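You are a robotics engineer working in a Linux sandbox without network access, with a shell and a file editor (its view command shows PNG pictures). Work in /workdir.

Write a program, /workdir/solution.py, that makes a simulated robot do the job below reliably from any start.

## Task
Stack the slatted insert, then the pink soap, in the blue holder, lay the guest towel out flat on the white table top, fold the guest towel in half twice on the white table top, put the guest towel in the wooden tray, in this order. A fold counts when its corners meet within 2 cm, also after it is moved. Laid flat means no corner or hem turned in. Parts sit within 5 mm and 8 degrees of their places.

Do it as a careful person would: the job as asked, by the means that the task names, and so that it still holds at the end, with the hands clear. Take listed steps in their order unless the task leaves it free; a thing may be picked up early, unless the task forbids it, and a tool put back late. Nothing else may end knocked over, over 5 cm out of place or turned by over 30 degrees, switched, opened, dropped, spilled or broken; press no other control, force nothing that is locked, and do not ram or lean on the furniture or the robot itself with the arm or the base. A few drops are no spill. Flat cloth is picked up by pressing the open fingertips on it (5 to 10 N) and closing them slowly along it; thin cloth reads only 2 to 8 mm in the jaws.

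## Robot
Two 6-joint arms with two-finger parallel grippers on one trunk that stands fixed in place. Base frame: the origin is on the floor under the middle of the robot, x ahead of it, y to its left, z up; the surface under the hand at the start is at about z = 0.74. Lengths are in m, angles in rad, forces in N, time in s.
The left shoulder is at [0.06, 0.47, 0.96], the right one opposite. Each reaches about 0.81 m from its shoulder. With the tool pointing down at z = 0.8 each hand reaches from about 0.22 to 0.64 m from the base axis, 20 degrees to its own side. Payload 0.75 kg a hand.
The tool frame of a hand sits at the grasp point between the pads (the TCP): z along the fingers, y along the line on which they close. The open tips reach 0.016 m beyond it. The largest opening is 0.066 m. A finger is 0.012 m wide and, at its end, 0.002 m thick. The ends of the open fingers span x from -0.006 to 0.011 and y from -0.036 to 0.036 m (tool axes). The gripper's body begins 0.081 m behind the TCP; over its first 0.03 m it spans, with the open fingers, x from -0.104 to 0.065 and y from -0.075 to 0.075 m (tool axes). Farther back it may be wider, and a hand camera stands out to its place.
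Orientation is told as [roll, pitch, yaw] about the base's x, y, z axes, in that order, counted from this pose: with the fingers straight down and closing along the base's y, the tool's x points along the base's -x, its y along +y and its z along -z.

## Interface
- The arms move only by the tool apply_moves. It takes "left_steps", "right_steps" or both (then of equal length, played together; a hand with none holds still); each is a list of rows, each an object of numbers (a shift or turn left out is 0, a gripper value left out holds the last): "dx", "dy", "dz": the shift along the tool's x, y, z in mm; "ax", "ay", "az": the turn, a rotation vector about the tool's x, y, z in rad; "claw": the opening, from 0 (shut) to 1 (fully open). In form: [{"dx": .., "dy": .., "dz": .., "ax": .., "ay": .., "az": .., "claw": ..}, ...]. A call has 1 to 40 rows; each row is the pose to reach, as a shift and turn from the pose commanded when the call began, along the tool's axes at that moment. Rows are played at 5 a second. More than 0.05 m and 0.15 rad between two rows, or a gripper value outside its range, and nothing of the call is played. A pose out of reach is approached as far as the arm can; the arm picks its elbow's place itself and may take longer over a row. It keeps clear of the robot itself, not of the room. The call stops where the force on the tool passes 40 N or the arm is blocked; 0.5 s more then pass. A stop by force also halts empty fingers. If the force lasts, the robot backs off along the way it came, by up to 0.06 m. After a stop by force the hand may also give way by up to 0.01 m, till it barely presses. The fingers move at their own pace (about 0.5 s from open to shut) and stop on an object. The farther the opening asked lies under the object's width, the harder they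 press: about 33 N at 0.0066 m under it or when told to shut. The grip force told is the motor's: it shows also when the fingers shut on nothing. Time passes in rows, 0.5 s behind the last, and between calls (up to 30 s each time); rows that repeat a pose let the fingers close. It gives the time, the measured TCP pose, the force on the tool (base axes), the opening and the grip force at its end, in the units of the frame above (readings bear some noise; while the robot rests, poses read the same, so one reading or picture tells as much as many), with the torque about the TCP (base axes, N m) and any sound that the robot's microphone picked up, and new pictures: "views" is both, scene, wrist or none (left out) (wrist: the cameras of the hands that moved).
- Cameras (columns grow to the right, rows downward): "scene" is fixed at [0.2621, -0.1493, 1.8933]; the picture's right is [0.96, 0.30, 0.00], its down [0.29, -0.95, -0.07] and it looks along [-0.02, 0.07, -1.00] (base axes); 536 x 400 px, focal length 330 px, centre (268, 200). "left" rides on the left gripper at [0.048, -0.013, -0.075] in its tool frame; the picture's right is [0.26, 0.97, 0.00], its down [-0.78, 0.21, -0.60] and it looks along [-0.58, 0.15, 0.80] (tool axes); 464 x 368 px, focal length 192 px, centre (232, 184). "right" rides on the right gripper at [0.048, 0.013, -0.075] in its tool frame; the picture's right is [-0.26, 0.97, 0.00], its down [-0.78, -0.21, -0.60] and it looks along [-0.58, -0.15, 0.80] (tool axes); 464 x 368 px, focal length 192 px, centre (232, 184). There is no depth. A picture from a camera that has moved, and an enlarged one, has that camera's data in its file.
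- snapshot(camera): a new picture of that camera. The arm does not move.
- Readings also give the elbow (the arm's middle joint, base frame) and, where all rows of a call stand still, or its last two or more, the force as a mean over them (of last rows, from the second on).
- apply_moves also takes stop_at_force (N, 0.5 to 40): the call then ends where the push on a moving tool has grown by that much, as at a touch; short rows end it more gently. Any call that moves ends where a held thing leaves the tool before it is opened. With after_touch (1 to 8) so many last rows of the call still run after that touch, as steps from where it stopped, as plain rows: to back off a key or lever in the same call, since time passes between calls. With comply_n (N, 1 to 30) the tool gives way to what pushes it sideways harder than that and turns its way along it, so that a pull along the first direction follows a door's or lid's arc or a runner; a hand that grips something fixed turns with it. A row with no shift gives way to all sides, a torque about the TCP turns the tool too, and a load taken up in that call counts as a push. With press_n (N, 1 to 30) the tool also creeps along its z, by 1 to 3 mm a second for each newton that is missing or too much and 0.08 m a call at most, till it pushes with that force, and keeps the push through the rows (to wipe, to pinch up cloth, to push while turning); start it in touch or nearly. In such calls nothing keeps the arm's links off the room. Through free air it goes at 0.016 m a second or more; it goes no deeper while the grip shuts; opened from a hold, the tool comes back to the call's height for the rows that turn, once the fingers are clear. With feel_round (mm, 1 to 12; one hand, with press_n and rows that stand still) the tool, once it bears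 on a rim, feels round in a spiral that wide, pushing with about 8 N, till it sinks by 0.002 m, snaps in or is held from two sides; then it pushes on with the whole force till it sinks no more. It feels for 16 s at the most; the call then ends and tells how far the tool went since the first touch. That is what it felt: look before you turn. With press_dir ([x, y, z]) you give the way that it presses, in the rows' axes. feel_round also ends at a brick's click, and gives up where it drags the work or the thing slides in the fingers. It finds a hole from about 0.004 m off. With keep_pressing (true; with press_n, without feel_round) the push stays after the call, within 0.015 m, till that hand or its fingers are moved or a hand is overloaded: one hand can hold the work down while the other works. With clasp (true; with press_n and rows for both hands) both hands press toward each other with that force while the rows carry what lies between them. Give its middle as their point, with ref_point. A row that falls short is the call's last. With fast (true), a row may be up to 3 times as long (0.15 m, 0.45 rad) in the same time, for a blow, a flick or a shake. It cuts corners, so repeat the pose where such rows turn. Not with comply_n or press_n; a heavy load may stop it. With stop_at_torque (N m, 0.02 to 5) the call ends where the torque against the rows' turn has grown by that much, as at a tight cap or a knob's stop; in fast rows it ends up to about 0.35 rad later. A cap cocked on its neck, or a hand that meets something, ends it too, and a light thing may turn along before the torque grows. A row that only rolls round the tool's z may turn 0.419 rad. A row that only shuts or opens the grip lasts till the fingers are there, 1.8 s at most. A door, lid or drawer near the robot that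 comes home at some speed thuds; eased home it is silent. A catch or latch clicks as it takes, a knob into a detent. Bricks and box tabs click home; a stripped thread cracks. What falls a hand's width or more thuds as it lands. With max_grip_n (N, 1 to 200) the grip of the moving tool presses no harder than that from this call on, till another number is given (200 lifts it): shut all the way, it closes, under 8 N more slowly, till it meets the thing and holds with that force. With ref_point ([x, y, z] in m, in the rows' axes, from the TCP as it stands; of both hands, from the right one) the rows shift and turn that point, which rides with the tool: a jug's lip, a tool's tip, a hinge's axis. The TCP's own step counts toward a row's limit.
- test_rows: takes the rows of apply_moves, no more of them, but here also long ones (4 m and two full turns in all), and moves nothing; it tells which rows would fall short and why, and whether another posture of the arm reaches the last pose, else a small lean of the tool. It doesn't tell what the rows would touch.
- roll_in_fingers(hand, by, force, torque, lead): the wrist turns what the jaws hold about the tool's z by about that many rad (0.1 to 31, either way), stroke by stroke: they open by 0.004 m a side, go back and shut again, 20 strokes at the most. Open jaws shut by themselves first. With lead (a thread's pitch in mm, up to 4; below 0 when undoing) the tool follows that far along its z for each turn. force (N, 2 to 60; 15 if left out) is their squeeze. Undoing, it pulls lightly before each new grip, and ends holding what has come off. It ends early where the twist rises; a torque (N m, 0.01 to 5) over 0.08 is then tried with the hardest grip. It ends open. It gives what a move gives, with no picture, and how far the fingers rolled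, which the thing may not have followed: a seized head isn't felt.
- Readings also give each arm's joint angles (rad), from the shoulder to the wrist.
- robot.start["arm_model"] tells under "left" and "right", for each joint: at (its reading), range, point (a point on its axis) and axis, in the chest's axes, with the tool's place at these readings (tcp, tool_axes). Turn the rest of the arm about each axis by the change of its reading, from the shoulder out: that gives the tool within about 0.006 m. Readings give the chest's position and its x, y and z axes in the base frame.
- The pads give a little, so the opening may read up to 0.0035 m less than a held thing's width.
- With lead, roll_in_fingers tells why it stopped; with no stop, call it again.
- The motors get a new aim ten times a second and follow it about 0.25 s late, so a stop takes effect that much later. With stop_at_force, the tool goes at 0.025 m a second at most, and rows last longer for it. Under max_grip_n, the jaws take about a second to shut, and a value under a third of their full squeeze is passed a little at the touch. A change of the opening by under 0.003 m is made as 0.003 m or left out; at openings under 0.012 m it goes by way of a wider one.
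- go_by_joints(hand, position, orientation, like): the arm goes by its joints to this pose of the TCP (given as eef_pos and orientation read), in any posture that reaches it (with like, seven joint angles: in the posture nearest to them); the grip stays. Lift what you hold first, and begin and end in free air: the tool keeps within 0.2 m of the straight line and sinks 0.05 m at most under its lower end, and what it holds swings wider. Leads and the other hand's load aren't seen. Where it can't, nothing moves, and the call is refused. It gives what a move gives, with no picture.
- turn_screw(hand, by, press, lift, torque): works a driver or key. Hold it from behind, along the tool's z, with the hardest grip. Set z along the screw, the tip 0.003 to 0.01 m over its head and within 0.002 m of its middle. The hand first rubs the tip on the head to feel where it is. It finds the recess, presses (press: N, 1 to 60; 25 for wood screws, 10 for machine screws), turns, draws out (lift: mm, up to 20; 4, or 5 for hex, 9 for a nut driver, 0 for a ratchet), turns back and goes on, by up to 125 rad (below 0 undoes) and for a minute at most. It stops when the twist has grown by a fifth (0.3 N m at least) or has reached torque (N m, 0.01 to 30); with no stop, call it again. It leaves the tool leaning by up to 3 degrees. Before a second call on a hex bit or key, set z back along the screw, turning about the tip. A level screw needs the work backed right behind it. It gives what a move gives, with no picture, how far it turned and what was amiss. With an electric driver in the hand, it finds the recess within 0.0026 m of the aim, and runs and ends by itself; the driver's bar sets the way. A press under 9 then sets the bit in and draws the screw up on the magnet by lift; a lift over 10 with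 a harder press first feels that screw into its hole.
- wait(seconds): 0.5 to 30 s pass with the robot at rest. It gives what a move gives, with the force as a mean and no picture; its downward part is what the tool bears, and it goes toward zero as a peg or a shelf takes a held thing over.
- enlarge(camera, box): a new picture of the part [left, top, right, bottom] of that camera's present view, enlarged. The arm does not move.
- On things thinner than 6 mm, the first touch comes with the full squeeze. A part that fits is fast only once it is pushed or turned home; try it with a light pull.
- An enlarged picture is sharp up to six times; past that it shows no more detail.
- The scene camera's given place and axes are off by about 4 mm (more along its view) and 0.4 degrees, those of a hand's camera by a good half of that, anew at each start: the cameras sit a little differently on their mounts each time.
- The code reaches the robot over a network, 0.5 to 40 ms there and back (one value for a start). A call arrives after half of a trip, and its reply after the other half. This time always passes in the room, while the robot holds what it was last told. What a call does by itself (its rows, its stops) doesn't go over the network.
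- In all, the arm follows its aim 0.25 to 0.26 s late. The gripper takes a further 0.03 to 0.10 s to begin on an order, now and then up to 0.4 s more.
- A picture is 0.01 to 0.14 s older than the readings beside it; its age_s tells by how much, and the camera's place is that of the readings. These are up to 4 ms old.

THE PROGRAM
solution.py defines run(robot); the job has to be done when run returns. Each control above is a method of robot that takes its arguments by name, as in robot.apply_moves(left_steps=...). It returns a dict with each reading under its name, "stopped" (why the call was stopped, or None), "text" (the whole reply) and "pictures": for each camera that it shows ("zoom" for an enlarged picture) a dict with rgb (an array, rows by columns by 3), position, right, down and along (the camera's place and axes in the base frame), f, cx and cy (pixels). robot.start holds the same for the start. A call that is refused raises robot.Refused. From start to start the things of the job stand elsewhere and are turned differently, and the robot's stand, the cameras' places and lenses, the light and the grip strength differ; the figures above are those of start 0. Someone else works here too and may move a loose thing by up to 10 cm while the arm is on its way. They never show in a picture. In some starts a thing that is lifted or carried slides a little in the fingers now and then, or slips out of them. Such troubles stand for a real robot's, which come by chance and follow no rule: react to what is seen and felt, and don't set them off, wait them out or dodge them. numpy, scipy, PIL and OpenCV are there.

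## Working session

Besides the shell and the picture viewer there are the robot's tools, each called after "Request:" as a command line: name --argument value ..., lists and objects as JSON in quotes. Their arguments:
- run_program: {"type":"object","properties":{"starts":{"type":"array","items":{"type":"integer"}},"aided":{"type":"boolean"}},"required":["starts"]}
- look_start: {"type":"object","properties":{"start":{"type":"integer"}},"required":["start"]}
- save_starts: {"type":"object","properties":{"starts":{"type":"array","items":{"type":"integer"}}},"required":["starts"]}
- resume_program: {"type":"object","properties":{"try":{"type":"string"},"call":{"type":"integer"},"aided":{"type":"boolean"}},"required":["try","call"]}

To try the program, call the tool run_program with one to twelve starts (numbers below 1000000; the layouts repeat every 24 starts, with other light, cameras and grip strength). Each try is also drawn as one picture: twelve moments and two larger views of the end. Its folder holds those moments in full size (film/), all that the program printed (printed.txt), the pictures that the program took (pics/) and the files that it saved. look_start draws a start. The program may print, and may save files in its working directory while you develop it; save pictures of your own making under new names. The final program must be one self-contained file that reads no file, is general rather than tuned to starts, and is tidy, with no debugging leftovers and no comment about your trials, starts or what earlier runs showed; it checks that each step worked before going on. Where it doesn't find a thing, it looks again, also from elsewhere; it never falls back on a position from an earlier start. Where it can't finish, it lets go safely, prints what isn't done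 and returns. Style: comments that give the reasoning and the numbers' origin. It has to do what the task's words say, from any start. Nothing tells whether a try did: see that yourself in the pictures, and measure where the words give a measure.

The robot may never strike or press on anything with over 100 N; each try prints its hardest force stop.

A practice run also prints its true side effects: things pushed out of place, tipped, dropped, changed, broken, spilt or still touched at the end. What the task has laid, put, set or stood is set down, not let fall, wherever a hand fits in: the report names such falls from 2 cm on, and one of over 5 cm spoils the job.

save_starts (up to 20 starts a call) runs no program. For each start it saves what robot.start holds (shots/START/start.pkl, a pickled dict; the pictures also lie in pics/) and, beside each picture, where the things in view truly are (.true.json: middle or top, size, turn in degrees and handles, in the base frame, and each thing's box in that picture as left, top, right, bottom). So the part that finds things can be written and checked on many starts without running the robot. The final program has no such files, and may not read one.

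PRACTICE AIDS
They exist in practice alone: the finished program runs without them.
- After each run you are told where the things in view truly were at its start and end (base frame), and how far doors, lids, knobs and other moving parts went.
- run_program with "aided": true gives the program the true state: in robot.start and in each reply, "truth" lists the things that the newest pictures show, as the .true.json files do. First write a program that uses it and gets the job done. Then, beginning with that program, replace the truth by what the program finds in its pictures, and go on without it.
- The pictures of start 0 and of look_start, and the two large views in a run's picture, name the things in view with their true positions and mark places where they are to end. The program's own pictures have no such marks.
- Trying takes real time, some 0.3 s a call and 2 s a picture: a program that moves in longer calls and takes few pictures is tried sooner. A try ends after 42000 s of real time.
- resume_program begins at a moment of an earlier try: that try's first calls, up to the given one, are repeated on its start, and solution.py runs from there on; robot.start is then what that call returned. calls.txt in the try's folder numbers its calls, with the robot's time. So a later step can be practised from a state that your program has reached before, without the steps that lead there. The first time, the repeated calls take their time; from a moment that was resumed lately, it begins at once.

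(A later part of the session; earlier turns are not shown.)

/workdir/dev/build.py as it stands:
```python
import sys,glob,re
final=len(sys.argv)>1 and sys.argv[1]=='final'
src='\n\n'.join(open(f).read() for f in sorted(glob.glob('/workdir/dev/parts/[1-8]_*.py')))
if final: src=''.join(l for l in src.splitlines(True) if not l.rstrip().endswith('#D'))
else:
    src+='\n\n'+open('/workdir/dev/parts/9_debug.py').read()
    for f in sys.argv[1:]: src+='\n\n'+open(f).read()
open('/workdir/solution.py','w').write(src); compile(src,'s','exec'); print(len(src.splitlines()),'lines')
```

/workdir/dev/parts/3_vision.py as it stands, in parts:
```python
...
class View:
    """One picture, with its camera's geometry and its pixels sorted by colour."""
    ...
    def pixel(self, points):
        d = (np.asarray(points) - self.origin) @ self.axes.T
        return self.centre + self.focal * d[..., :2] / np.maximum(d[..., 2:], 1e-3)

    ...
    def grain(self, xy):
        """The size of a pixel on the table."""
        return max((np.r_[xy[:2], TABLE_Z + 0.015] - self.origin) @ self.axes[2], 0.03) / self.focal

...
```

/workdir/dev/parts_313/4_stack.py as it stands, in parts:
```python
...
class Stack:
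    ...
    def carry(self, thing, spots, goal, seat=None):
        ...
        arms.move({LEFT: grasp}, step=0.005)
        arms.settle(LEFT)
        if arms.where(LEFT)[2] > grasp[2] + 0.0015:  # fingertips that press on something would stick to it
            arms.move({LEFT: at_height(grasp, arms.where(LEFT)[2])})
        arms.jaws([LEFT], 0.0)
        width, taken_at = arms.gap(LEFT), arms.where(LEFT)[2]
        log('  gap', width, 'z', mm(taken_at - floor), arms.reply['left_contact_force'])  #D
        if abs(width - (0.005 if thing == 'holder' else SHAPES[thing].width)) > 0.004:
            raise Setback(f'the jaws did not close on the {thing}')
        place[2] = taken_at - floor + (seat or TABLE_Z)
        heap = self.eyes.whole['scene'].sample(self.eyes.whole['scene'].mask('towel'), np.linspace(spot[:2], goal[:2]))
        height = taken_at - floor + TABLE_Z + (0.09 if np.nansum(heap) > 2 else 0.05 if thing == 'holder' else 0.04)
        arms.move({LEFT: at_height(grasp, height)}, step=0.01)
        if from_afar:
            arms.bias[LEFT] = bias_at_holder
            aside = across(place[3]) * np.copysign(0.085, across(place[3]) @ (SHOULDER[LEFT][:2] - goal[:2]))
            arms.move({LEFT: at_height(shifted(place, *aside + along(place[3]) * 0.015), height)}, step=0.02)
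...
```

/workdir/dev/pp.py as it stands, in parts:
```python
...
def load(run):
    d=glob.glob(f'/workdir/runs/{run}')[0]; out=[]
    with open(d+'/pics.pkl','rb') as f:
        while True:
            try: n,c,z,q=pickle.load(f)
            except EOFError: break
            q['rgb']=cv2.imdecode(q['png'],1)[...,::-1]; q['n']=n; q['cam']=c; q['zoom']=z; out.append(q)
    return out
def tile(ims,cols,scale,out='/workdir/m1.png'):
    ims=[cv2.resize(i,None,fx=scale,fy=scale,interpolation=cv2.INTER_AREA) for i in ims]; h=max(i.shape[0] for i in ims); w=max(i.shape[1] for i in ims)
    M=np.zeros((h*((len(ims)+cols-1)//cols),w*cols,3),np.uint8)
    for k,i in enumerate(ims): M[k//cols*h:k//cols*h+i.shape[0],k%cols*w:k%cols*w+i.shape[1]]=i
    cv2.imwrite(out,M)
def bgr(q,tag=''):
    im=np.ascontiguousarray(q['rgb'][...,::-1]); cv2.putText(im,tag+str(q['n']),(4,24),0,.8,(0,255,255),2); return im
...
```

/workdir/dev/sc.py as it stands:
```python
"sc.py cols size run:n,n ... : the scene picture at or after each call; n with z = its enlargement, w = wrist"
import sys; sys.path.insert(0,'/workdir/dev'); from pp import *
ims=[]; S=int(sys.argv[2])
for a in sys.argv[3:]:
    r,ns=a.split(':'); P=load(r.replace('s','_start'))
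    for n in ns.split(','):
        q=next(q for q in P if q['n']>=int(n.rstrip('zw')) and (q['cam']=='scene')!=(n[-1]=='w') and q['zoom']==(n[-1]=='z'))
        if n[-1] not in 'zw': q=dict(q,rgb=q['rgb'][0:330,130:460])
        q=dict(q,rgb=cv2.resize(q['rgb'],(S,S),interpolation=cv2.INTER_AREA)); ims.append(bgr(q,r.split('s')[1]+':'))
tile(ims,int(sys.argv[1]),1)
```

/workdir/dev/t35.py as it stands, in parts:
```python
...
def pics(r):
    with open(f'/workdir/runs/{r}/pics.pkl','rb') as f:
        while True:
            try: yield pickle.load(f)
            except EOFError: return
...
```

Request:
run_program --starts '[205,206,207,208,209,210,211,212,213,214,215,216]' --aided true

```text
start 205: the program ran to its end; ended at 1384 s after 947 calls; force stops 0; side effects: none; picture: runs/314_start205/film.png
truly, at the start (base frame, m): soap holder middle [0.483, 0.244, 0.748], turned -171.0 degrees; slatted insert middle [0.485, 0.419, 0.748], turned -175.0 degrees; guest soap middle [0.57, 0.11, 0.753], turned 10.0 degrees; guest towel middle [0.311, 0.34, 0.761], its own corners [[0.33, 0.431, 0.743], [0.264, 0.319, 0.743], [0.251, 0.297, 0.784], [0.401, 0.425, 0.743]], 26% lying open; white table top top [0.52, -0.02, 0.74], turned -90.0 degrees; towel tray top [0.465, -0.288, 0.746], turned -109.0 degrees; wooden tray middle [0.465, -0.288, 0.751], turned -109.0 degrees
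truly, at the end (base frame, m): soap holder middle [0.589, 0.383, 0.748], turned -160.0 degrees; slatted insert middle [0.589, 0.386, 0.754], turned -160.0 degrees; guest soap middle [0.587, 0.382, 0.776], turned 20.0 degrees; guest towel middle [0.397, 0.083, 0.743], its own corners [[0.271, -0.119, 0.743], [0.266, 0.279, 0.743], [0.531, 0.281, 0.748], [0.543, -0.104, 0.743]], 98% lying open; white table top top [0.52, -0.02, 0.74], turned -90.0 degrees; towel tray top [0.465, -0.288, 0.746], turned -109.0 degrees; wooden tray middle [0.465, -0.288, 0.751], turned -109.0 degrees
cap

start 206: the program ran to its end; ended at 1307 s after 831 calls; force stops 0; side effects: guest towel is still touched; picture: runs/314_start206/film.png
truly, at the start (base frame, m): soap holder middle [0.572, 0.233, 0.748], turned 33.0 degrees; slatted insert middle [0.515, 0.415, 0.748], turned 50.0 degrees; guest soap middle [0.556, 0.011, 0.753], turned -37.0 degrees; guest towel middle [0.294, 0.268, 0.761], its own corners [[0.314, 0.366, 0.743], [0.238, 0.255, 0.743], [0.29, 0.141, 0.743], [0.399, 0.345, 0.743]], 30% lying open; white table top top [0.52, -0.02, 0.74], turned -90.0 degrees; towel tray top [0.513, -0.262, 0.746], turned -116.0 degrees; wooden tray middle [0.513, -0.262, 0.751], turned -116.0 degrees
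truly, at the end (base frame, m): soap holder middle [0.609, 0.482, 0.748], turned 43.0 degrees; slatted insert middle [0.608, 0.483, 0.754], turned 43.0 degrees; guest soap middle [0.611, 0.482, 0.776], turned 42.0 degrees; guest towel middle [0.325, 0.117, 0.751], its own corners [[0.472, 0.202, 0.744], [0.259, -0.114, 0.778], [0.459, 0.032, 0.743], [0.262, 0.346, 0.776]], 57% lying open; white table top top [0.52, -0.02, 0.74], turned -90.0 degrees; towel tray top [0.513, -0.262, 0.746], turned -116.0 degrees; wooden tray middle [0.513, -0.262, 0.751], turned -116.0 degrees
cap

start 207: the program ran to its end; ended at 1373 s after 874 calls; force stops 0; side effects: guest towel is still touched; picture: runs/314_start207/film.png
truly, at the start (base frame, m): soap holder middle [0.584, 0.303, 0.748], turned 10.0 degrees; slatted insert middle [0.502, 0.54, 0.748], turned -108.0 degrees; guest soap middle [0.566, 0.062, 0.753], turned 141.0 degrees; guest towel middle [0.363, 0.311, 0.761], its own corners [[0.356, 0.411, 0.743], [0.321, 0.282, 0.743], [0.313, 0.253, 0.793], [0.448, 0.411, 0.743]], 26% lying open; white table top top [0.57, 0.03, 0.74], turned -90.0 degrees; towel tray top [0.497, -0.204, 0.746], turned -78.0 degrees; wooden tray middle [0.497, -0.204, 0.751], turned -78.0 degrees
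truly, at the end (base frame, m): soap holder middle [0.616, 0.452, 0.748], turned 31.0 degrees; slatted insert middle [0.614, 0.45, 0.754], turned -149.0 degrees; guest soap middle [0.618, 0.45, 0.776], turned -149.0 degrees; guest towel middle [0.328, 0.154, 0.75], its own corners [[0.473, 0.236, 0.746], [0.261, -0.082, 0.776], [0.465, 0.069, 0.743], [0.263, 0.377, 0.789]], 57% lying open; white table top top [0.57, 0.03, 0.74], turned -90.0 degrees; towel tray top [0.497, -0.204, 0.746], turned -78.0 degrees; wooden tray middle [0.497, -0.204, 0.751], turned -78.0 degrees
cap

start 208: the program ran to its end; ended at 1455 s after 953 calls; force stops 0; side effects: none; picture: runs/314_start208/film.png
truly, at the start (base frame, m): soap holder middle [0.637, 0.107, 0.748], turned -110.0 degrees; slatted insert middle [0.575, 0.259, 0.748], turned -41.0 degrees; guest soap middle [0.439, -0.022, 0.753], turned -40.0 degrees; guest towel middle [0.326, 0.282, 0.761], its own corners [[0.312, 0.379, 0.743], [0.285, 0.249, 0.743], [0.275, 0.222, 0.789], [0.407, 0.387, 0.743]], 26% lying open; white table top top [0.57, -0.07, 0.74], turned -90.0 degrees; towel tray top [0.56, -0.362, 0.746], turned -110.0 degrees; wooden tray middle [0.56, -0.362, 0.751], turned -110.0 degrees
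truly, at the end (base frame, m): soap holder middle [0.602, 0.356, 0.748], turned -120.0 degrees; slatted insert middle [0.599, 0.353, 0.754], turned -121.0 degrees; guest soap middle [0.604, 0.356, 0.776], turned -122.0 degrees; guest towel middle [0.332, 0.019, 0.749], its own corners [[0.302, 0.204, 0.76], [0.488, -0.113, 0.743], [0.291, -0.197, 0.755], [0.337, 0.186, 0.755]], 53% lying open; white table top top [0.57, -0.07, 0.74], turned -90.0 degrees; towel tray top [0.56, -0.362, 0.746], turned -110.0 degrees
cap

start 209: the program ran to its end; ended at 1385 s after 913 calls; force stops 0; side effects: guest towel is still touched; picture: runs/314_start209/film.png
truly, at the start (base frame, m): soap holder middle [0.505, 0.113, 0.748], turned 142.0 degrees; slatted insert middle [0.553, 0.29, 0.748], turned -156.0 degrees; guest soap middle [0.675, 0.141, 0.753], turned 91.0 degrees; guest towel middle [0.349, 0.366, 0.76], its own corners [[0.339, 0.467, 0.743], [0.307, 0.335, 0.743], [0.301, 0.24, 0.758], [0.431, 0.479, 0.743]], 29% lying open; white table top top [0.57, 0.03, 0.74], turned -90.0 degrees; towel tray top [0.469, -0.241, 0.746], turned -91.0 degrees; wooden tray middle [0.469, -0.241, 0.751], turned -91.0 degrees
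truly, at the end (base frame, m): soap holder middle [0.591, 0.488, 0.748], turned 119.0 degrees; slatted insert middle [0.589, 0.486, 0.754], turned 119.0 degrees; guest soap middle [0.592, 0.488, 0.776], turned 118.0 degrees; guest towel middle [0.378, 0.063, 0.749], its own corners [[0.455, -0.125, 0.744], [0.442, 0.264, 0.747], [0.415, 0.258, 0.761], [0.433, -0.107, 0.749]], 50% lying open; white table top top [0.57, 0.03, 0.74], turned -90.0 degrees; towel tray top [0.466, -0.246, 0.746], turned -90.0 degrees; wooden tray middle [0.466, -0.246, 0.751], turned -90.0 degrees
cap

start 210: the program ran to its end; ended at 1361 s after 886 calls; force stops 0; side effects: guest towel is still touched; picture: runs/314_start210/film.png
truly, at the start (base frame, m): soap holder middle [0.678, 0.416, 0.748], turned -29.0 degrees; slatted insert middle [0.546, 0.459, 0.748], turned -128.0 degrees; guest soap middle [0.574, 0.293, 0.753], turned -2.0 degrees; guest towel middle [0.373, 0.266, 0.761], its own corners [[0.387, 0.364, 0.743], [0.324, 0.246, 0.743], [0.308, 0.224, 0.784], [0.485, 0.346, 0.743]], 26% lying open; white table top top [0.62, -0.02, 0.74], turned -90.0 degrees; towel tray top [0.536, -0.34, 0.746], turned -99.0 degrees
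truly, at the end (base frame, m): soap holder middle [0.611, 0.562, 0.748], turned -30.0 degrees; slatted insert middle [0.608, 0.562, 0.754], turned 152.0 degrees; guest soap middle [0.61, 0.562, 0.776], turned -31.0 degrees; guest towel middle [0.355, 0.009, 0.749], its own corners [[0.505, -0.074, 0.745], [0.286, 0.242, 0.777], [0.49, 0.095, 0.747], [0.269, -0.216, 0.746]], 58% lying open; white table top top [0.62, -0.02, 0.74], turned -90.0 degrees; towel tray top [0.531, -0.349, 0.746], turned -96.0 degrees
cap

start 211: the program ran to its end; ended at 1368 s after 918 calls; force stops 0; side effects: none; picture: runs/314_start211/film.png
truly, at the start (base frame, m): soap holder middle [0.489, 0.213, 0.748], turned -1.0 degrees; slatted insert middle [0.586, 0.35, 0.748], turned 55.0 degrees; guest soap middle [0.435, 0.051, 0.753], turned -3.0 degrees; guest towel middle [0.312, 0.269, 0.758], its own corners [[0.318, 0.369, 0.743], [0.263, 0.25, 0.743], [0.311, 0.113, 0.743], [0.389, 0.377, 0.743]], 37% lying open; white table top top [0.52, -0.02, 0.74], turned -90.0 degrees; towel tray top [0.382, -0.276, 0.746], turned -78.0 degrees; wooden tray middle [0.382, -0.276, 0.751], turned -78.0 degrees
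truly, at the end (base frame, m): soap holder middle [0.579, 0.456, 0.748], turned 20.0 degrees; slatted insert middle [0.581, 0.455, 0.754], turned 21.0 degrees; guest soap middle [0.58, 0.457, 0.776], turned 21.0 degrees; guest towel middle [0.322, 0.075, 0.751], its own corners [[0.295, 0.267, 0.767], [0.326, -0.109, 0.755], [0.329, -0.121, 0.762], [0.324, 0.263, 0.755]], 35% lying open; white table top top [0.52, -0.02, 0.74], turned -90.0 degrees; towel tray top [0.38, -0.286, 0.746], turned -79.0 degrees; wooden tray middle [0.38, -0.286, 0.751], turned -79.0 degrees
cap

start 212: the program ran to its end; ended at 1416 s after 890 calls; force stops 0; side effects: guest towel is still touched; picture: runs/314_start212/film.png
truly, at the start (base frame, m): soap holder middle [0.612, 0.218, 0.748], turned -166.0 degrees; slatted insert middle [0.606, 0.367, 0.748], turned -102.0 degrees; guest soap middle [0.532, -0.051, 0.753], turned 83.0 degrees; guest towel middle [0.403, 0.259, 0.758], its own corners [[0.389, 0.364, 0.743], [0.358, 0.233, 0.743], [0.355, 0.14, 0.762], [0.474, 0.374, 0.743]], 34% lying open; white table top top [0.57, -0.07, 0.74], turned -90.0 degrees; towel tray top [0.492, -0.449, 0.746], turned -83.0 degrees
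truly, at the end (base frame, m): soap holder middle [0.624, 0.483, 0.748], turned -145.0 degrees; slatted insert middle [0.621, 0.484, 0.754], turned -145.0 degrees; guest soap middle [0.623, 0.482, 0.776], turned 35.0 degrees; guest towel middle [0.399, 0.001, 0.746], its own corners [[0.534, -0.191, 0.773], [0.529, 0.189, 0.761], [0.269, 0.201, 0.743], [0.274, -0.198, 0.744]], 93% lying open; white table top top [0.57, -0.07, 0.74], turned -90.0 degrees; towel tray top [0.492, -0.449, 0.746], turned -83.0 degrees; wooden tray middle [0.492, -0.449, 0.751], turned -83.0 degrees
cap

start 213: the program ran to its end; ended at 1369 s after 932 calls; force stops 0; side effects: guest towel is still touched; picture: runs/314_start213/film.png
truly, at the start (base frame, m): soap holder middle [0.702, 0.215, 0.748], turned 16.0 degrees; slatted insert middle [0.617, 0.373, 0.748], turned -134.0 degrees; guest soap middle [0.576, 0.187, 0.753], turned 150.0 degrees; guest towel middle [0.367, 0.387, 0.761], its own corners [[0.361, 0.485, 0.743], [0.324, 0.358, 0.743], [0.314, 0.33, 0.786], [0.458, 0.487, 0.743]], 26% lying open; white table top top [0.57, 0.03, 0.74], turned -90.0 degrees; towel tray top [0.53, -0.307, 0.746], turned -93.0 degrees; wooden tray middle [0.53, -0.307, 0.751], turned -93.0 degrees
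truly, at the end (base frame, m): soap holder middle [0.595, 0.323, 0.748], turned 6.0 degrees; slatted insert middle [0.596, 0.324, 0.754], turned -175.0 degrees; guest soap middle [0.597, 0.324, 0.776], turned -174.0 degrees; guest towel middle [0.39, 0.223, 0.76], its own corners [[0.388, 0.035, 0.743], [0.407, 0.34, 0.742], [0.389, 0.452, 0.836], [0.301, 0.175, 0.744]], 35% lying open; white table top top [0.57, 0.03, 0.74], turned -90.0 degrees; towel tray top [0.528, -0.314, 0.746], turned -90.0 degrees
cap

start 214: the program ran to its end; ended at 1354 s after 895 calls; force stops 0; side effects: guest towel is still touched; picture: runs/314_start214/film.png
truly, at the start (base frame, m): soap holder middle [0.525, -0.018, 0.748], turned -122.0 degrees; slatted insert middle [0.634, 0.111, 0.748], turned 118.0 degrees; guest soap middle [0.457, 0.245, 0.753], turned 13.0 degrees; guest towel middle [0.282, 0.266, 0.76], its own corners [[0.295, 0.36, 0.743], [0.237, 0.243, 0.743], [0.2, 0.165, 0.762], [0.379, 0.363, 0.743]], 29% lying open; white table top top [0.52, -0.02, 0.74], turned -90.0 degrees; towel tray top [0.478, -0.364, 0.746], turned -113.0 degrees; wooden tray middle [0.478, -0.364, 0.751], turned -113.0 degrees
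truly, at the end (base frame, m): soap holder middle [0.575, 0.326, 0.748], turned -132.0 degrees; slatted insert middle [0.575, 0.325, 0.754], turned 47.0 degrees; guest towel middle [0.47, 0.005, 0.754], its own corners [[0.522, 0.241, 0.794], [0.333, -0.075, 0.747], [0.523, -0.218, 0.807], [0.341, 0.084, 0.751]], 50% lying open; white table top top [0.52, -0.02, 0.74], turned -90.0 degrees; towel tray top [0.478, -0.364, 0.746], turned -113.0 degrees; wooden tray middle [0.478, -0.364, 0.751], turned -113.0 degrees
cap

start 215: the program ran to its end; ended at 915 s after 754 calls; force stops 0; side effects: none; picture: runs/314_start215/film.png
truly, at the start (base frame, m): soap holder middle [0.467, 0.173, 0.748], turned -134.0 degrees; slatted insert middle [0.377, 0.294, 0.748], turned 146.0 degrees; guest soap middle [0.599, -0.081, 0.753], turned -37.0 degrees; guest towel middle [0.252, 0.125, 0.759], its own corners [[0.283, 0.209, 0.743], [0.196, 0.118, 0.743], [0.242, -0.002, 0.743], [0.366, 0.196, 0.743]], 32% lying open; white table top top [0.47, -0.17, 0.74], turned -90.0 degrees; towel tray top [0.408, -0.452, 0.746], turned -92.0 degrees; wooden tray middle [0.408, -0.452, 0.751], turned -92.0 degrees
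truly, at the end (base frame, m): soap holder middle [0.58, 0.357, 0.748], turned -155.0 degrees; slatted insert middle [0.59, 0.361, 0.76], turned -156.0 degrees; guest soap middle [0.599, -0.081, 0.753], turned -37.0 degrees; guest towel middle [0.252, 0.125, 0.759], its own corners [[0.283, 0.209, 0.743], [0.196, 0.118, 0.743], [0.242, -0.002, 0.743], [0.366, 0.196, 0.743]], 32% lying open; white table top top [0.47, -0.17, 0.74], turned -90.0 degrees; towel tray top [0.408, -0.452, 0.746], turned -92.0 degrees
t810 insert [11, 17] z0.760 soap [438, 1082] z0.753
t810 insert [11, 17] z0.760 soap [438, 1082] z0.753
Not done: the insert in the holder; the soap on the insert; sighting the tray; the towel laid out, folded twice and in the tray; the holder back where it stood

start 216: the program ran to its end; ended at 1330 s after 884 calls; force stops 0; side effects: guest towel is still touched; picture: runs/314_start216/film.png
truly, at the start (base frame, m): soap holder middle [0.478, 0.13, 0.748], turned -152.0 degrees; slatted insert middle [0.543, 0.296, 0.748], turned 73.0 degrees; guest soap middle [0.577, 0.018, 0.753], turned -148.0 degrees; guest towel middle [0.325, 0.183, 0.761], its own corners [[0.334, 0.283, 0.743], [0.277, 0.161, 0.743], [0.27, 0.124, 0.796], [0.417, 0.272, 0.743]], 27% lying open; white table top top [0.52, -0.12, 0.74], turned -90.0 degrees; towel tray top [0.375, -0.436, 0.746], turned -82.0 degrees; wooden tray middle [0.375, -0.436, 0.751], turned -82.0 degrees
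truly, at the end (base frame, m): soap holder middle [0.602, 0.398, 0.748], turned -161.0 degrees; slatted insert middle [0.604, 0.398, 0.754], turned 18.0 degrees; guest soap middle [0.602, 0.399, 0.776], turned -161.0 degrees; guest towel middle [0.392, 0.233, 0.759], its own corners [[0.381, 0.288, 0.743], [0.349, 0.03, 0.743], [0.488, 0.173, 0.743], [0.405, 0.426, 0.814]], 44% lying open; white table top top [0.52, -0.12, 0.74], turned -90.0 degrees; towel tray top [0.375, -0.436, 0.746], turned -82.0 degrees; wooden tray middle [0.375, -0.436, 0.751], turned -82.0 degrees
cap
```

```bash
cd /workdir; python3 dev/sm.py 314 | sed 's/held thing left tool; c[om]*/slip/g; s/pinch did not take cloth/miss/g; s/jaws did not close on/noclose/g' | cut -c1-700; cat dev/parts/4_stack.py
```

```text
* 314s205 947/1384 ch 30:anch ci ci 74:!noclose insert ci ci ci ci ss cs cs .D .D .357:anch .v20,-2,-6,10 385:F1(19,8)(4,-6) .D .D ....550:!miss ..v11,-4,-14,2 608:F1(-10,-8)(2,-13) .632:reach 633:reach 634:reach D .D .D ....791:!miss ..D .v23,1,-19,2 902:F1(9,-1)(16,-22) .. | cap
* 314s206 831/1307 ch ci ci ci ci 127:!noclose insert ci ci 177:!noclose insert ci ss cs .D .D .v24,1,-7,2 365:F1(2,-1)(-9,-3) ..D .D .D .D .v20,-4,-7,2 620:F1(0,0)(7,-8) .D .D .D .D .D | cap
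* 314s207 874/1373 ch ci 47:!holder is not where it was ci ch ci ss cs .D .D ..v21,3,-17,10 330:F1(-1,-3)(-3,-9) .D .D .D .D .D .v20,3,-8,10 520:F1(3,-1)(-1,-7) .D .D .D .v24,6,-16,10 664:F1(-2,-10)(3,-10) .D .v13,5,-12,2 761:F1(-5,-10)(1,-12) .D .D .D .D | cap
* 314s208 953/1455 sh ch ci 63:!noclose insert ci ss cs cs 145:!noclose soap cs 163:!noclose soap cs cs cs .D .D .D .D ...v5,6,-6,2 475:F1(-8,-4)(1,-13) .D .D .D .D ..v20,8,-6,10 685:F1(38,-14)(0,-3) .D .D .D .D ..857:!miss .878:!miss .897:!miss .v4,-1,-6,2 932:F1(17,4)(18,-28) | cap
* 314s209 913/1385 ch ci 49:!holder is not where it was ci ci ci ci 151:!noclose insert ss cs .D .D ..v16,5,-16,10 358:F1(6,-7)(16,-16) .D .D .D .v18,7,-19,2 502:F1(-1,-11)(5,-13) .D .D .D .D .v8,-4,-10,10 667:F1(-7,-3)(9,-23) ..D ..811:anch .827:!miss ..868:!miss .v7,-5,-6,10 902:F1(-7,5)(-6,-12) | cap
* 314s210 886/1361 sh ci cs .D .D .D ..v10,6,-9,10 251:F1(5,-2)(6,-11) .D .D .D .D ..v10,4,-21,10 430:F1(5,-6)(24,-20) ..v15,9,-14,2 492:anch 494:F1(9,-3)(21,-15) ...v21,11,-6,2 575:F1(-9,0)(-2,-8) .D .D ..v18,-5,-10,2 711:F1(10,0)(16,-16) .747:anch 748:anch .v23,-4,-5,2 772:anch 775:F1(8,3)(5,-5) ....D | cap
* 314s211 918/1368 ch 17:!noclose holder ch ci ci ci cs .D .D ..v5,1,-14,10 301:F1(9,3)(-1,-8) ...v22,12,-16,10 387:F1(19,5)(21,-12) .412:reach 413:reach 414:reach D .D ..v15,-4,-12,10 526:F1(1,-4)(5,-10) ...v16,3,-18,10 612:F1(15,11)(14,-6) ..D ..739:!miss ..v18,-4,-14,2 793:F1(-5,-6)(-1,-10) ...864:!miss 870:anch .v2,11,-5,10 898:F1(20,5)(18,-11) | cap
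* 314s212 890/1416 sh ch ci ci 92:!noclose insert ci ss ss ss cs .D .D .v12,-1,-12,2 316:F1(-5,-3)(10,-13) .D .D .v24,-3,-18,10 439:F1(-2,-7)(7,-10) .D .D ..v18,-2,-11,2 588:F1(3,-4)(14,-16) .D .D .D .D .D ....v13,5,-5,10 838:F1(6,-1)(10,-14) .. | cap
* 314s213 932/1369 ci sh ci ch ci ss cs .D .D ...v10,7,-11,2 332:F1(11,0)(4,-8) ..v20,9,-15,2 402:F1(9,-6)(28,-25) ..v1,-1,-20,10 469:F1(-7,-13)(21,-28) ...v9,0,-8,10 556:F1(12,7)(3,-7) .D .D .D ..v9,12,-16,2 721:F1(-2,-6)(26,-22) ...v10,11,-7,2 808:F1(3,-4)(1,-8) ..v22,-2,-6,10 874:F1(14,4)(3,-10) .D . | cap
* 314s214 895/1354 sh ch si ci cs cs .D ..v1,2,-19,2 261:F1(-3,-7)(4,-11) ..D ....v23,9,-14,10 441:F1(9,-3)(17,-13) .D .D .v17,2,-21,10 566:F1(-1,-11)(14,-14) .D ...v16,11,-18,10 709:F1(19,-4)(35,-16) .742:!miss ..783:!miss .v3,7,-12,2 818:F1(12,4)(22,-12) .D .D | cap
* 314s215 750/908 ch 64:!cannot find holder ci 102:!row 1 (left hand): slip ci 180:!cannot find insert 213:!cannot find insert 246:!cannot find insert 423:anch si 436:!insert is not where it was 658:anch 683:!no push would bring holder nearer to where i 685:anch push 708:!holder is not where it was push 733:!holder is not where it was 750:!no push would bring holder nearer to where i | t810 insert [11,17] z0.760 soap [438,1082] z0.753 Not done: the insert in the holder; the soap on the insert; sighting the tray; the towel laid out,folded twice and in the tray; the holder back where it stood
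* 314s216 884/1330 ch ci ci ss cs .D .D ..v8,7,-6,2 268:F1(10,4)(2,-4) ..v13,11,-10,10 334:F1(16,2)(15,-15) ..v2,-5,-14,10 400:F1(9,0)(4,-9) ...v15,6,-14,2 489:F1(-4,-9)(12,-13) .D .D .D ....v3,4,-6,2 701:F1(1,-5)(9,-10) .D .D .v9,11,-13,2 827:F1(-9,-9)(18,-13) .D . | cap
# ------------------------------------------------------------------ holder, insert and soap

OVER_RIM = TABLE_Z + SHAPES['holder'].height + 0.002  # fingertips that open any lower wedge in the holder and lift it


def mismatch(a, b):
    """Distance and angle between two spots of things that look the same when turned end for end."""
    return dist(a, b), abs(wrap(a[2] - b[2], np.pi))


def grasp_pose(thing, spot, floor):
    """Upright, closing across the short side. The holder is as wide as the open jaws, so it is taken by its wall."""
    wall = 0.031 if thing == 'holder' else 0.0
    z = floor + (0.006 if thing == 'soap' else 0.008)
    return pose(spot[:2] + across(spot[2]) * wall, z if floor == TABLE_Z else max(z, OVER_RIM), spot[2])


def astray(shift, turn):
    """The cost of a holder that stands so far from home: 1 for about half of the 5 cm or 30 degrees allowed."""
    return (shift / 0.025) ** 2 + (wrap(turn, np.pi) / 0.2) ** 2


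def plan_push(holder, home, left_edge, spare=0.0):
    """The best straight push towards home: its cost, and the hand's first and last pose. The open fingers cage the
    trailing corner, one on each of its sides; that guides the slippery holder as long as both of them push."""
    offsets, share = np.linspace(-0.04, 0.04, 9), np.array([0, 1])
    dx, dy, turn, lean = (g.reshape(-1, 1) for g in np.meshgrid(offsets, offsets, np.linspace(-0.4, 0.4, 9), [0.3, 0.5, 0.7]))
    shift = np.array([home[0] + dx - holder[0], home[1] + dy - holder[1]])
    way, length = np.arctan2(shift[1], shift[0]), np.hypot(*shift)
    slants = wrap(way - holder[2], np.pi) - turn * share  # of the way against the holder's length
    side = np.sign(slants[:, :1])
    margins = np.clip(np.minimum(side * slants, np.pi / 2 - side * slants), 1e-3, None)  # till one finger pushes alone
    # With the fingers so turned and 27 mm behind the holder's middle, their joint force runs through that middle.
    yaws, leans = way - slants + side * 1.05 - 0.16 * slants, 0.3 + (lean - 0.3) * share  # leaning, they stay off the soap
    fingers = holder[:2, None, None] + shift * share - along(yaws) * 0.027
    wrists = fingers - along(yaws) * ((WRIST_TO_TCP + TIP) * np.sin(leans) + 0.02 * (1 - share))
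    wall = left_edge + 0.075  # the wall is 14 cm beyond the table, and the wrist 5 cm thick
    barred = (np.hypot(*wrists - SHOULDER[LEFT][:2, None, None]) > STRETCH + 0.012 - spare) | (wrists[1] > wall - spare)
    costs = astray(np.hypot(dx, dy), holder[2] + turn - home[2]) + lean + 0.2 * length / margins ** 2
    costs = np.where(barred | (abs(turn) > 2 * length), np.inf, costs).mean(1)
    k = np.argmin(costs)
    unwound = yaws[k] - yaws[k, 0] + easy_yaw(LEFT, holder, yaws[k, 0])
    return costs[k], *(pose(xy, TABLE_Z + 0.008, yaw, along(yaw) * by) for xy, yaw, by in zip(fingers[:, k].T, unwound, leans[k]))


class Stack:
    """Builds the stack with the left hand, which must stand upright to seat a part. Where the holder is too far
    for that, or in the towel's way, it is borrowed: set down elsewhere while empty, and pushed home afterwards."""

    def __init__(self, arms, eyes, towel):
        self.arms, self.eyes, self.towel = arms, eyes, towel
        self.home, self.borrowed = None, False  # where the holder stood when a hand first touched it
        self.grid = eyes.grid[::2, ::2].reshape(-1, 2)

    @staticmethod
    def beyond(xy):
        """How far a place lies outside the reach of the upright left hand, with 15 mm to spare for its bias."""
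        return np.linalg.norm(xy[..., :2] - SHOULDER[LEFT][:2], axis=-1) - (STRETCH - 0.015)

    def crowding(self, thing, spot, starts, ends):
        """By how much a thing would come too near to others on each of some straight ways."""
        radius = np.hypot(*SHAPES[thing][:2]) / 2
        clutter = self.eyes.clutter()
        clutter = clutter[np.linalg.norm(clutter - spot[:2], axis=1) > radius + 0.02]  # its top is seen displaced
        return np.array([max(radius + 0.015 - off_segment(clutter, a, b).min(), 0) for a, b in zip(starts, ends)])

    def free_spot(self, thing, spot, clear_of):
        """The nearest free place in reach and clear of another spot; for a thing that must slide there, the way must be free too."""
        places = self.grid[(self.beyond(self.grid) < -0.015) & (np.linalg.norm(self.grid - clear_of[:2], axis=1) > 0.12)]
        cost = np.linalg.norm(places - spot[:2], axis=1) + 20 * self.crowding(thing, spot, places, places)
        if self.beyond(spot) > 0.01:
            cost += 5 * self.crowding(thing, spot, [spot[:2]] * len(places), places)
        return np.r_[places[np.argmin(cost)], spot[2]]

    def berth(self, holder):
        """The spot to stack at: in reach, free, out of the towel's way, and so turned that one push takes the holder home."""
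        places = self.grid[(self.beyond(self.grid) < 0) & (self.grid[:, 1] < self.eyes.left_edge - 0.07)]
        spots = [np.r_[p, self.home[2] + turn] for p in places[places[:, 0] > 0.54] for turn in np.linspace(-0.36, 0.36, 5)]
        spots = np.array([s for s in spots if not self.towel.needs(s)])
        costs = [plan_push(s, self.home, self.eyes.left_edge, spare=0.015)[0] + 5 * dist(s, self.home) for s in spots]
        return spots[np.argmin(costs + 50 * self.crowding('holder', holder, spots[:, :2], spots[:, :2]))]

    def must_move(self, holder, empty):
        """Whether the holder is out of reach, in the towel's way, or was slid to where no good push takes it home."""
        if self.beyond(holder) > 0.01 or self.towel.needs(holder, slack=0.01):
            return True
        if not (self.borrowed and empty) or plan_push(holder, self.home, self.eyes.left_edge)[0] < 2:
            return False
        offset, angle = mismatch(holder, self.berth(holder))
        return offset > 0.03 or angle > 0.15

    def slide(self, thing, spot, goal, floor=TABLE_Z):
        """Draws a thing over the table with two fingertips on its top, which a leaning hand can do from afar."""
        arms, hand = self.arms, min(HANDS, key=lambda h: max(dist(SHOULDER[h], spot), dist(SHOULDER[h], goal)))
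        yaw, top = azimuth(hand, spot), SEAT['insert'] if thing == 'holder' else floor + SHAPES[thing].height
        start, end = (within_reach(hand, pose(s, top, yaw, along(yaw) * 0.2)) for s in (spot, goal))
        log('slide', thing, hand, start, end)  #D
        self.eyes.hover(hand, start, thing, spot, floor)
        self.borrowed |= thing == 'holder' or floor == SEAT['insert']
        arms.move({hand: [shifted(start, dz=0.035), shifted(start, dz=0.012)]}, step=0.006, gap=0.025)
        arms.bear([hand], 2.0)
        end = shifted(end, *(arms.where(hand) - start)[:3])
        arms.move({hand: end}, step=0.008, force=2.0)
        for _ in range(3):  # the soft arm trails by a centimetre for each newton of drag
            arms.move({hand: shifted(arms.aim[hand], *(end - arms.where(hand))[:2])}, force=2.0)
            log('  trail', mm(end - arms.where(hand))[:2])  #D
        arms.move({hand: [end, shifted(end, dz=0.03)]}, step=0.01)

    def carry(self, thing, spots, goal, seat=None):
        """Lifts a thing just clear of the others, so that a slip is no fall, and sets it down at a spot or in its seat."""
        arms, spot = self.arms, spots[thing].copy()
        floor = floor_under(thing, spot, spots)
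        spot[2] = azimuth(LEFT, spot) + np.pi / 2 + wrap(spot[2] - azimuth(LEFT, spot) - np.pi / 2, np.pi)  # near wall
        turn = wrap(goal[2] - spot[2], np.pi)
        grasp, place = grasp_pose(thing, spot, floor), grasp_pose(thing, np.r_[goal[:2], spot[2] + turn], TABLE_Z)
        grasp[3] = easy_yaw(LEFT, (spot + goal) / 2, spot[2] + turn / 2, np.pi) - turn / 2
        place[3] = grasp[3] + turn
        log('carry', thing, spot, goal)  #D
        from_afar = seat and dist(spot, goal) > 0.04
        if from_afar:  # what is held will hide most of the holder, so the hand is tied to it while still empty
            self.eyes.hover(LEFT, place, 'holder', goal)
        bias_at_holder = arms.bias[LEFT]
        self.eyes.hover(LEFT, grasp, thing, spot, floor)
        self.borrowed |= thing == 'holder'
        arms.move({LEFT: shifted(grasp, dz=0.028)}, step=0.01, gap=0.025 if thing == 'holder' else OPEN)
        arms.settle(LEFT)
        arms.move({LEFT: grasp}, step=0.005)
        arms.settle(LEFT)
        if arms.where(LEFT)[2] > grasp[2] + 0.0015:  # fingertips that press on something would stick to it
            arms.move({LEFT: at_height(grasp, arms.where(LEFT)[2])})
        arms.jaws([LEFT], 0.0)
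        width, taken_at = arms.gap(LEFT), arms.where(LEFT)[2]
        log('  gap', width, 'z', mm(taken_at - floor), arms.reply['left_contact_force'])  #D
        if abs(width - (0.005 if thing == 'holder' else SHAPES[thing].width)) > 0.004:
            raise Setback(f'the jaws did not close on the {thing}')
        place[2] = taken_at - floor + (seat or TABLE_Z)
        heap = self.eyes.whole['scene'].sample(self.eyes.whole['scene'].mask('towel'), np.linspace(spot[:2], goal[:2]))
        height = taken_at - floor + TABLE_Z + (0.09 if np.nansum(heap) > 2 else 0.05 if thing == 'holder' else 0.04)
        arms.move({LEFT: at_height(grasp, height)}, step=0.01)
        if from_afar:
            arms.bias[LEFT] = bias_at_holder
            aside = across(place[3]) * np.copysign(0.085, across(place[3]) @ (SHOULDER[LEFT][:2] - goal[:2]))
            arms.move({LEFT: at_height(shifted(place, *aside + along(place[3]) * 0.015), height)}, step=0.02)
            footprint = goal[:2] + 0.8 * (shell('holder', goal, 0)[:, :2] - goal[:2])
            log('  bare', self.eyes.view(LEFT).bare(footprint).mean())  #D
            if self.eyes.view(LEFT).bare(footprint).mean() > 0.15:
                raise Setback('the holder is not where it was')
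        arms.move({LEFT: at_height(place, height)}, step=0.02)
        arms.move({LEFT: shifted(place, dz=0.014)}, step=0.005)
        arms.settle(LEFT)
        if seat:  # the part may have slid in the fingers
            hand = arms.where(LEFT)
            held, score = self.eyes.view(LEFT).fit(thing, hand[[0, 1, 3]], seat + hand[2] - place[2])
            log('  held', held is not None and mm(np.r_[held[:2] - hand[:2], wrap(held[2] - hand[3], np.pi)]), round(score, 2))  #D
            if score > 0.55 and dist(held, hand) < 0.025:
                place = shifted(place, *hand[:2] - held[:2])
                arms.move({LEFT: shifted(place, dz=0.012)}, step=0.005)
                arms.settle(LEFT)
        arms.move({LEFT: at_height(place, max(place[2], OVER_RIM if seat else 0))}, step=0.004)
        log('  down', mm(arms.where(LEFT) - place), arms.gap(LEFT), arms.reply['left_contact_force'])  #D
        arms.jaws([LEFT], width + 0.014)
        for _ in range(3):
            if arms.gap(LEFT) < width + 0.011:  # the tips have met the holder's walls after all: let go a little higher
                log('  WEDGED', arms.gap(LEFT))  #D
                arms.jaws([LEFT], 0.0)
                arms.move({LEFT: shifted(arms.aim[LEFT], dz=0.003)})
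                arms.jaws([LEFT], width + 0.014)
        arms.move({LEFT: shifted(arms.aim[LEFT], dz=0.04)}, step=0.008)

    def seat(self, part, play=0.003):
        """Takes the next step towards seating a part. True once it is seen to sit."""
        spots = self.eyes.find(['holder', part])
        holder = self.towel.stack = spots['holder']
        offset, angle = mismatch(spots[part], holder)
        if offset < play and angle < play * 30:  # the task's 5 mm and 8 degrees, less what a picture may be off
            return True
        under = spots.get('insert', holder) if part == 'soap' else holder  # the insert has some play in the holder
        aim = holder + np.r_[np.clip(under[:2] - holder[:2], -0.003, 0.003) / 2, 0]
        if offset < 0.006:  # a near miss tends to repeat itself
            aim[:2] += (aim - spots[part])[:2] / 2
        thing, goal, site = part, aim, holder
        if offset > 0.04 and self.must_move(holder, empty=part == 'insert'):
            self.home = self.home if self.borrowed else holder
            site = self.berth(holder)
            thing, goal = 'holder', site
            for other in {part, 'soap'} & set(spots):
                if dist(spots[other], site) < 0.095:
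                    thing, goal = other, self.free_spot(other, spots[other], site)
        if thing == 'holder' and part == 'soap':  # the insert in it leaves no room for a finger, but takes it along
            self.slide('insert', under, goal, SEAT['insert'])
        elif self.beyond(spots[thing]) < (0.02 if offset < 0.04 else 0.01):
            self.carry(thing, spots, goal, SEAT[part] if goal is aim else None)
        elif part == 'soap' and offset < 0.04:  # it slides on the insert more easily than the holder does on the table
            self.slide(part, spots[part], aim, SEAT[part])
        else:
            self.slide(thing, spots[thing], self.free_spot(thing, spots[thing], site))
        return False

    def bring_home(self):
        """Pushes a borrowed holder back. True once it is seen well inside the 5 cm and 30 degrees that are allowed."""
        if not self.borrowed:
            return True
        arms, spots = self.arms, self.eyes.find(['holder'])
        holder = spots['holder']
        offset, angle = mismatch(holder, self.home)
        cost, start, end = plan_push(holder, self.home, self.eyes.left_edge)
        if max(offset / 0.05, angle / np.radians(30)) < (0.8 if cost < astray(offset, angle) - 0.5 else 0.94):
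            return True
        if cost > astray(offset, angle) + 1:
            raise Setback('no push would bring the holder nearer to where it stood')
        log('push', holder, self.home, cost, start, end)  #D

        def behind(p, back, up):
            return shifted(p, *along(p[3]) * -back, up)

        top = next(thing for thing in ('soap', 'insert', 'holder') if thing in spots and dist(spots[thing], holder) < 0.04)
        self.eyes.hover(LEFT, pose(holder, 0, start[3]), top, spots[top], SEAT.get(top, TABLE_Z), height=0.085)
        arms.move({LEFT: [behind(start, 0.05, 0.08), behind(start, 0.033, 0.017)]}, step=0.015)
        arms.settle(LEFT)
        arms.move({LEFT: [behind(start, 0.023, 0), start, end, behind(end, 0.023, 0), behind(end, 0.043, 0.05)]}, step=0.006)
        return False
```

```bash
cd /workdir; grep -v "tie\|sees" runs/314_start215/log.txt | sed 's/ s \[.*//' | awk -F/ '$1<330' | cut -c1-150 | tail -62
```

```text
28/31   down [-3, 1, 0, -3, -8, 3] 0.005 [-4.4, 0.6, 5.0]
35/40 survey scene i [376, 296, -585] 1.02 e[-1, 2, 8]
41/45 survey scene i [376, 296, -585] 1.02 e[-1, 2, 9]
48/53 survey left i [383, 311, -566] 0.91 e[6, 17, 28]
54/61 survey left i [382, 299, -555] 1.06 e[5, 5, 38]
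60/68 survey right
64/75 survey right
64/75 SETBACK cannot find the holder
72/87 survey scene i [376, 296, -585] 1.02 e[-1, 2, 8]
78/92 survey scene i [376, 296, -585] 1.02 e[-1, 2, 8]
85/101 survey left h [586, 377, 458] 0.63 e[6, 20, 22] i [383, 311, -568] 0.84 e[6, 17, 26]
85/101 carry insert [0.376 0.296 2.556] [0.586 0.377 0.458]
97/116   gap 0.049 z 8 [2.2, -1.7, -0.1]
100/121   bare 0.0
102/122   !! left stopped in row 1 (left hand): the held thing left the tool; the commanded pose is now the measured one [] [0.586 0.377 0.788 0.458 0
102/122 SETBACK the move stopped: stopped in row 1 (left hand): the held thing left the tool; the commanded pose is now the measured one
109/130 survey scene
114/135 survey scene
121/144 survey left h [613, 391, 426] 0.47 e[33, 34, -10] i [581, 478, 292] 0.60 e[26, 34, 13]
121/144 carry insert [0.581 0.478 0.292] [0.613 0.391 0.426]
131/156   gap 0.049 z 7 [3.7, -0.5, 0.3]
134/158   bare 0.0
141/164   held [-5, -3, 16] 0.71
146/168   down [1, 0, 8, -6, 6, -2] 0.049 [-7.1, 2.1, 4.7]
152/177 survey scene
157/182 survey scene
164/190 survey left
170/198 survey left h [638, 362, 456] 0.59 e[58, 5, 20]
176/205 survey right
180/212 survey right
180/212 SETBACK cannot find the insert
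185/216 survey scene
190/222 survey scene
197/230 survey left
203/238 survey left h [637, 362, 460] 0.59 e[57, 5, 24]
209/245 survey right
213/252 survey right
213/252 SETBACK cannot find the insert
218/257 survey scene
223/262 survey scene
230/270 survey left
236/278 survey left h [637, 362, 462] 0.60 e[57, 5, 26]
242/285 survey right
246/292 survey right
246/292 SETBACK cannot find the insert
251/297 survey scene
256/302 survey scene
263/310 survey left h [655, 388, 491] 0.41 e[75, 31, 54]
269/318 survey left h [637, 362, 459] 0.59 e[57, 5, 23]
275/325 survey right
279/332 survey right
279/332 SETBACK cannot find the insert
284/337 survey scene
289/342 survey scene
296/351 survey left
302/358 survey left h [638, 362, 459] 0.60 e[58, 5, 22]
308/366 survey right
312/372 survey right
312/372 SETBACK cannot find the insert
317/377 survey scene
322/383 survey scene
329/391 survey left
```

```bash
cd /workdir; head -4 runs/314_start215/log.txt; for d in runs/31[34]_*; do echo -n "${d: -3} $(grep -m1 zone $d/log.txt | cut -d' ' -f4-) | "; done; python3 dev/sc.py 3 500 314s215:5,30,147
```

```text
7/6 survey scene t [413, -447, -19] 0.93 e[5, 5, 16]
7/6 zone 0.0 0.255 0.89
11/6 survey scene h [466, 176, 805] 0.94 e[-1, 3, 2] i [376, 296, -585] 1.02 e[-1, 2, 8] s [600, -76, -631] 0.97 e[1, 5, 15]
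11/6 carry holder [0.466 0.176 0.805] [0.58  0.36  0.445]
193 0.255 0.66 | 194 0.255 0.52 | 195 0.255 0.66 | 196 0.255 0.57 | 197 0.255 0.62 | 198 0.255 0.53 | 199 0.255 0.52 | 200 0.255 0.46 | 201 0.255 0.73 | 202 0.255 0.62 | 203 0.255 0.52 | 204 0.255 0.89 | 205 0.255 0.62 | 206 0.255 0.89 | 207 0.255 0.68 | 208 0.255 0.56 | 209 0.255 0.66 | 210 0.272 0.62 | 211 0.255 0.62 | 212 0.255 0.56 | 213 0.255 0.89 | 214 0.255 0.61 | 215 0.255 0.89 | 216 0.255 0.53 | 
```

View /workdir/m1.png

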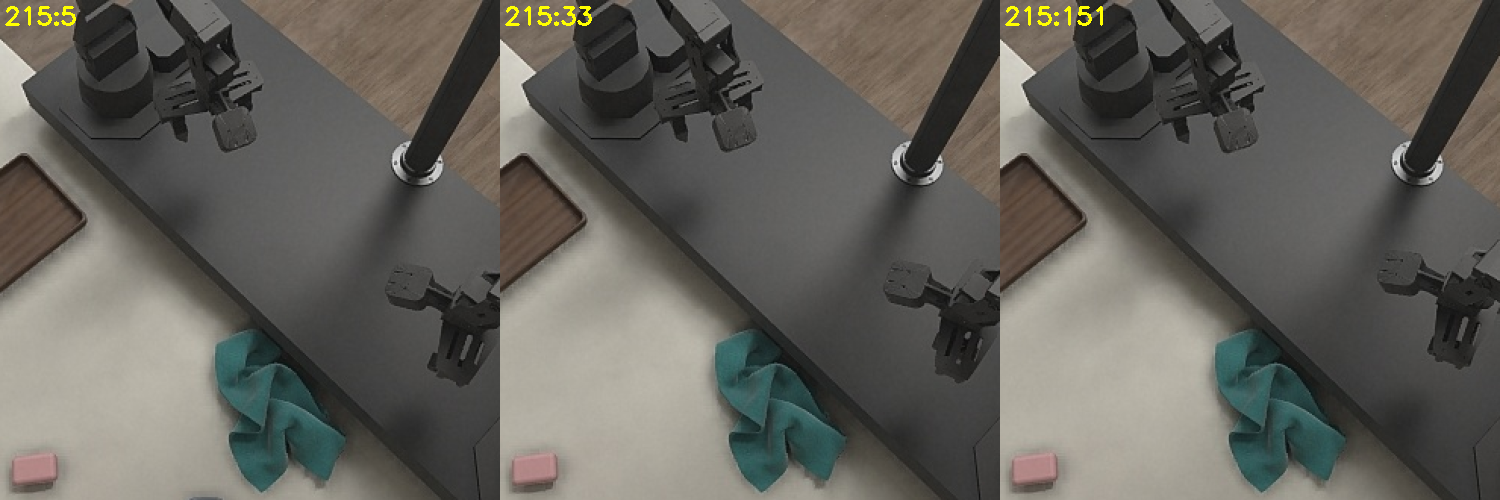

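```bash
cd /workdir; python3 dev/build.py; cat > dev/fov.py <<'E'
import sys; sys.path[:0]=['/workdir','/workdir/dev']
from pp import *; import solution as S, os, re
seen={}; ims=[]
for d in sorted(glob.glob('/workdir/runs/*/pics.pkl')):
    k=int(re.search(r'start(\d+)',d)[1])
    if k in seen: continue
    with open(d,'rb') as f:
        try:
            while True:
                n,c,z,q=pickle.load(f)
                if c=='scene' and not z: break
        except EOFError: continue
    q['rgb']=cv2.imdecode(q['png'],1)[...,::-1]; seen[k]=q
for d in glob.glob('/workdir/shots/*/start.pkl'):
    k=int(d.split('/')[-2])
    if k not in seen: seen[k]=pickle.load(open(d,'rb'))['pictures']['scene']
pickle.dump(seen,open('/workdir/dev/firsts.pkl','wb'))
pts={'b.58,.36':(.58,.36),'b.6,.5':(.6,.5),'b.6,.6':(.6,.6),'strip':(.71,0),'flatL':(.55,.32),'flatR':(.55,-.2),'draw':(.42,.48)}
for k,q in sorted(seen.items()):
    v=S.View(q); h,w=v.light.shape
    m={n:min(*(p:=v.pixel(np.r_[xy,.76])),w-p[0],h-p[1])*v.grain(np.array(xy)) for n,xy in pts.items()}
    if min(m.values())<.06: print(k,k%24,np.round(v.origin,2),{n:int(x*1000) for n,x in m.items() if x<.06})
print(len(seen))
for k in (215,204,206,213): seen[k]['n']=k; ims.append(bgr(seen[k]))
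tile(ims,2,1.2)
E
python3 dev/fov.py
```

```text
1636 lines
6 6 [ 0.24 -0.25  1.95] {'b.6,.6': -1}
7 7 [ 0.23 -0.14  1.94] {'b.58,.36': 30, 'b.6,.5': -83, 'b.6,.6': -155, 'draw': 50}
11 11 [ 0.43 -0.05  1.9 ] {'b.6,.5': 12, 'b.6,.6': -87, 'strip': -21, 'draw': 36}
17 17 [0.25 0.01 1.86] {'b.6,.6': -1}
24 0 [ 0.67 -0.12  1.83] {'b.6,.5': -43, 'b.6,.6': -141, 'strip': -12, 'draw': 28}
28 4 [0.42 0.3  1.85] {'b.6,.6': -12}
30 6 [ 0.68 -0.02  1.83] {'b.6,.6': -33}
32 8 [ 0.77 -0.36  1.88] {'b.6,.5': 19, 'b.6,.6': -70}
34 10 [0.55 0.03 1.86] {'b.6,.6': 26, 'strip': 53}
36 12 [0.48 0.08 1.9 ] {'b.58,.36': 46, 'b.6,.5': -55, 'b.6,.6': -115}
52 4 [0.39 0.05 1.91] {'b.6,.5': 5, 'b.6,.6': -99, 'draw': 54}
56 8 [0.47 0.17 1.91] {'b.6,.5': -80, 'b.6,.6': -175, 'draw': 31}
70 22 [0.39 0.16 1.94] {'b.58,.36': -1, 'b.6,.5': -136, 'b.6,.6': -223, 'flatL': 52, 'draw': -7}
80 8 [0.57 0.01 1.92] {'b.6,.6': 59}
95 23 [ 0.01 -0.37  1.92] {'b.6,.5': 50, 'b.6,.6': -9}
120 0 [0.36 0.13 1.87] {'b.58,.36': 38, 'b.6,.5': -99, 'b.6,.6': -189, 'draw': 22}
131 11 [ 0.71 -0.09  1.83] {'b.6,.6': -16}
168 0 [ 0.45 -0.07  1.89] {'b.6,.6': -13}
170 2 [0.62 0.15 1.9 ] {'b.6,.5': 32, 'b.6,.6': -27}
172 4 [0.78 0.2  2.19] {'b.6,.6': 33}
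176 8 [ 0.26 -0.29  2.27] {'b.6,.5': 32, 'b.6,.6': -47}
178 10 [0.55 0.23 2.2 ] {'b.6,.5': 41, 'b.6,.6': -19}
181 13 [0.68 0.06 1.86] {'b.6,.6': 54, 'strip': 37}
196 4 [0.68 0.22 1.84] {'b.6,.6': 24}
200 8 [0.33 0.15 1.91] {'b.6,.6': -24, 'draw': 54}
204 12 [ 0.68 -0.17  1.86] {'b.6,.5': 6, 'b.6,.6': -89}
206 14 [ 0.34 -0.29  2.26] {'b.6,.6': 17}
212 20 [ 0.6  -0.04  1.93] {'b.6,.6': 21}
213 21 [0.56 0.31 1.88] {'b.6,.5': 13, 'b.6,.6': -80}
215 23 [0.47 0.19 1.85] {'b.58,.36': -112, 'b.6,.5': -238, 'b.6,.6': -317, 'flatL': -57, 'draw': -85}
107
```

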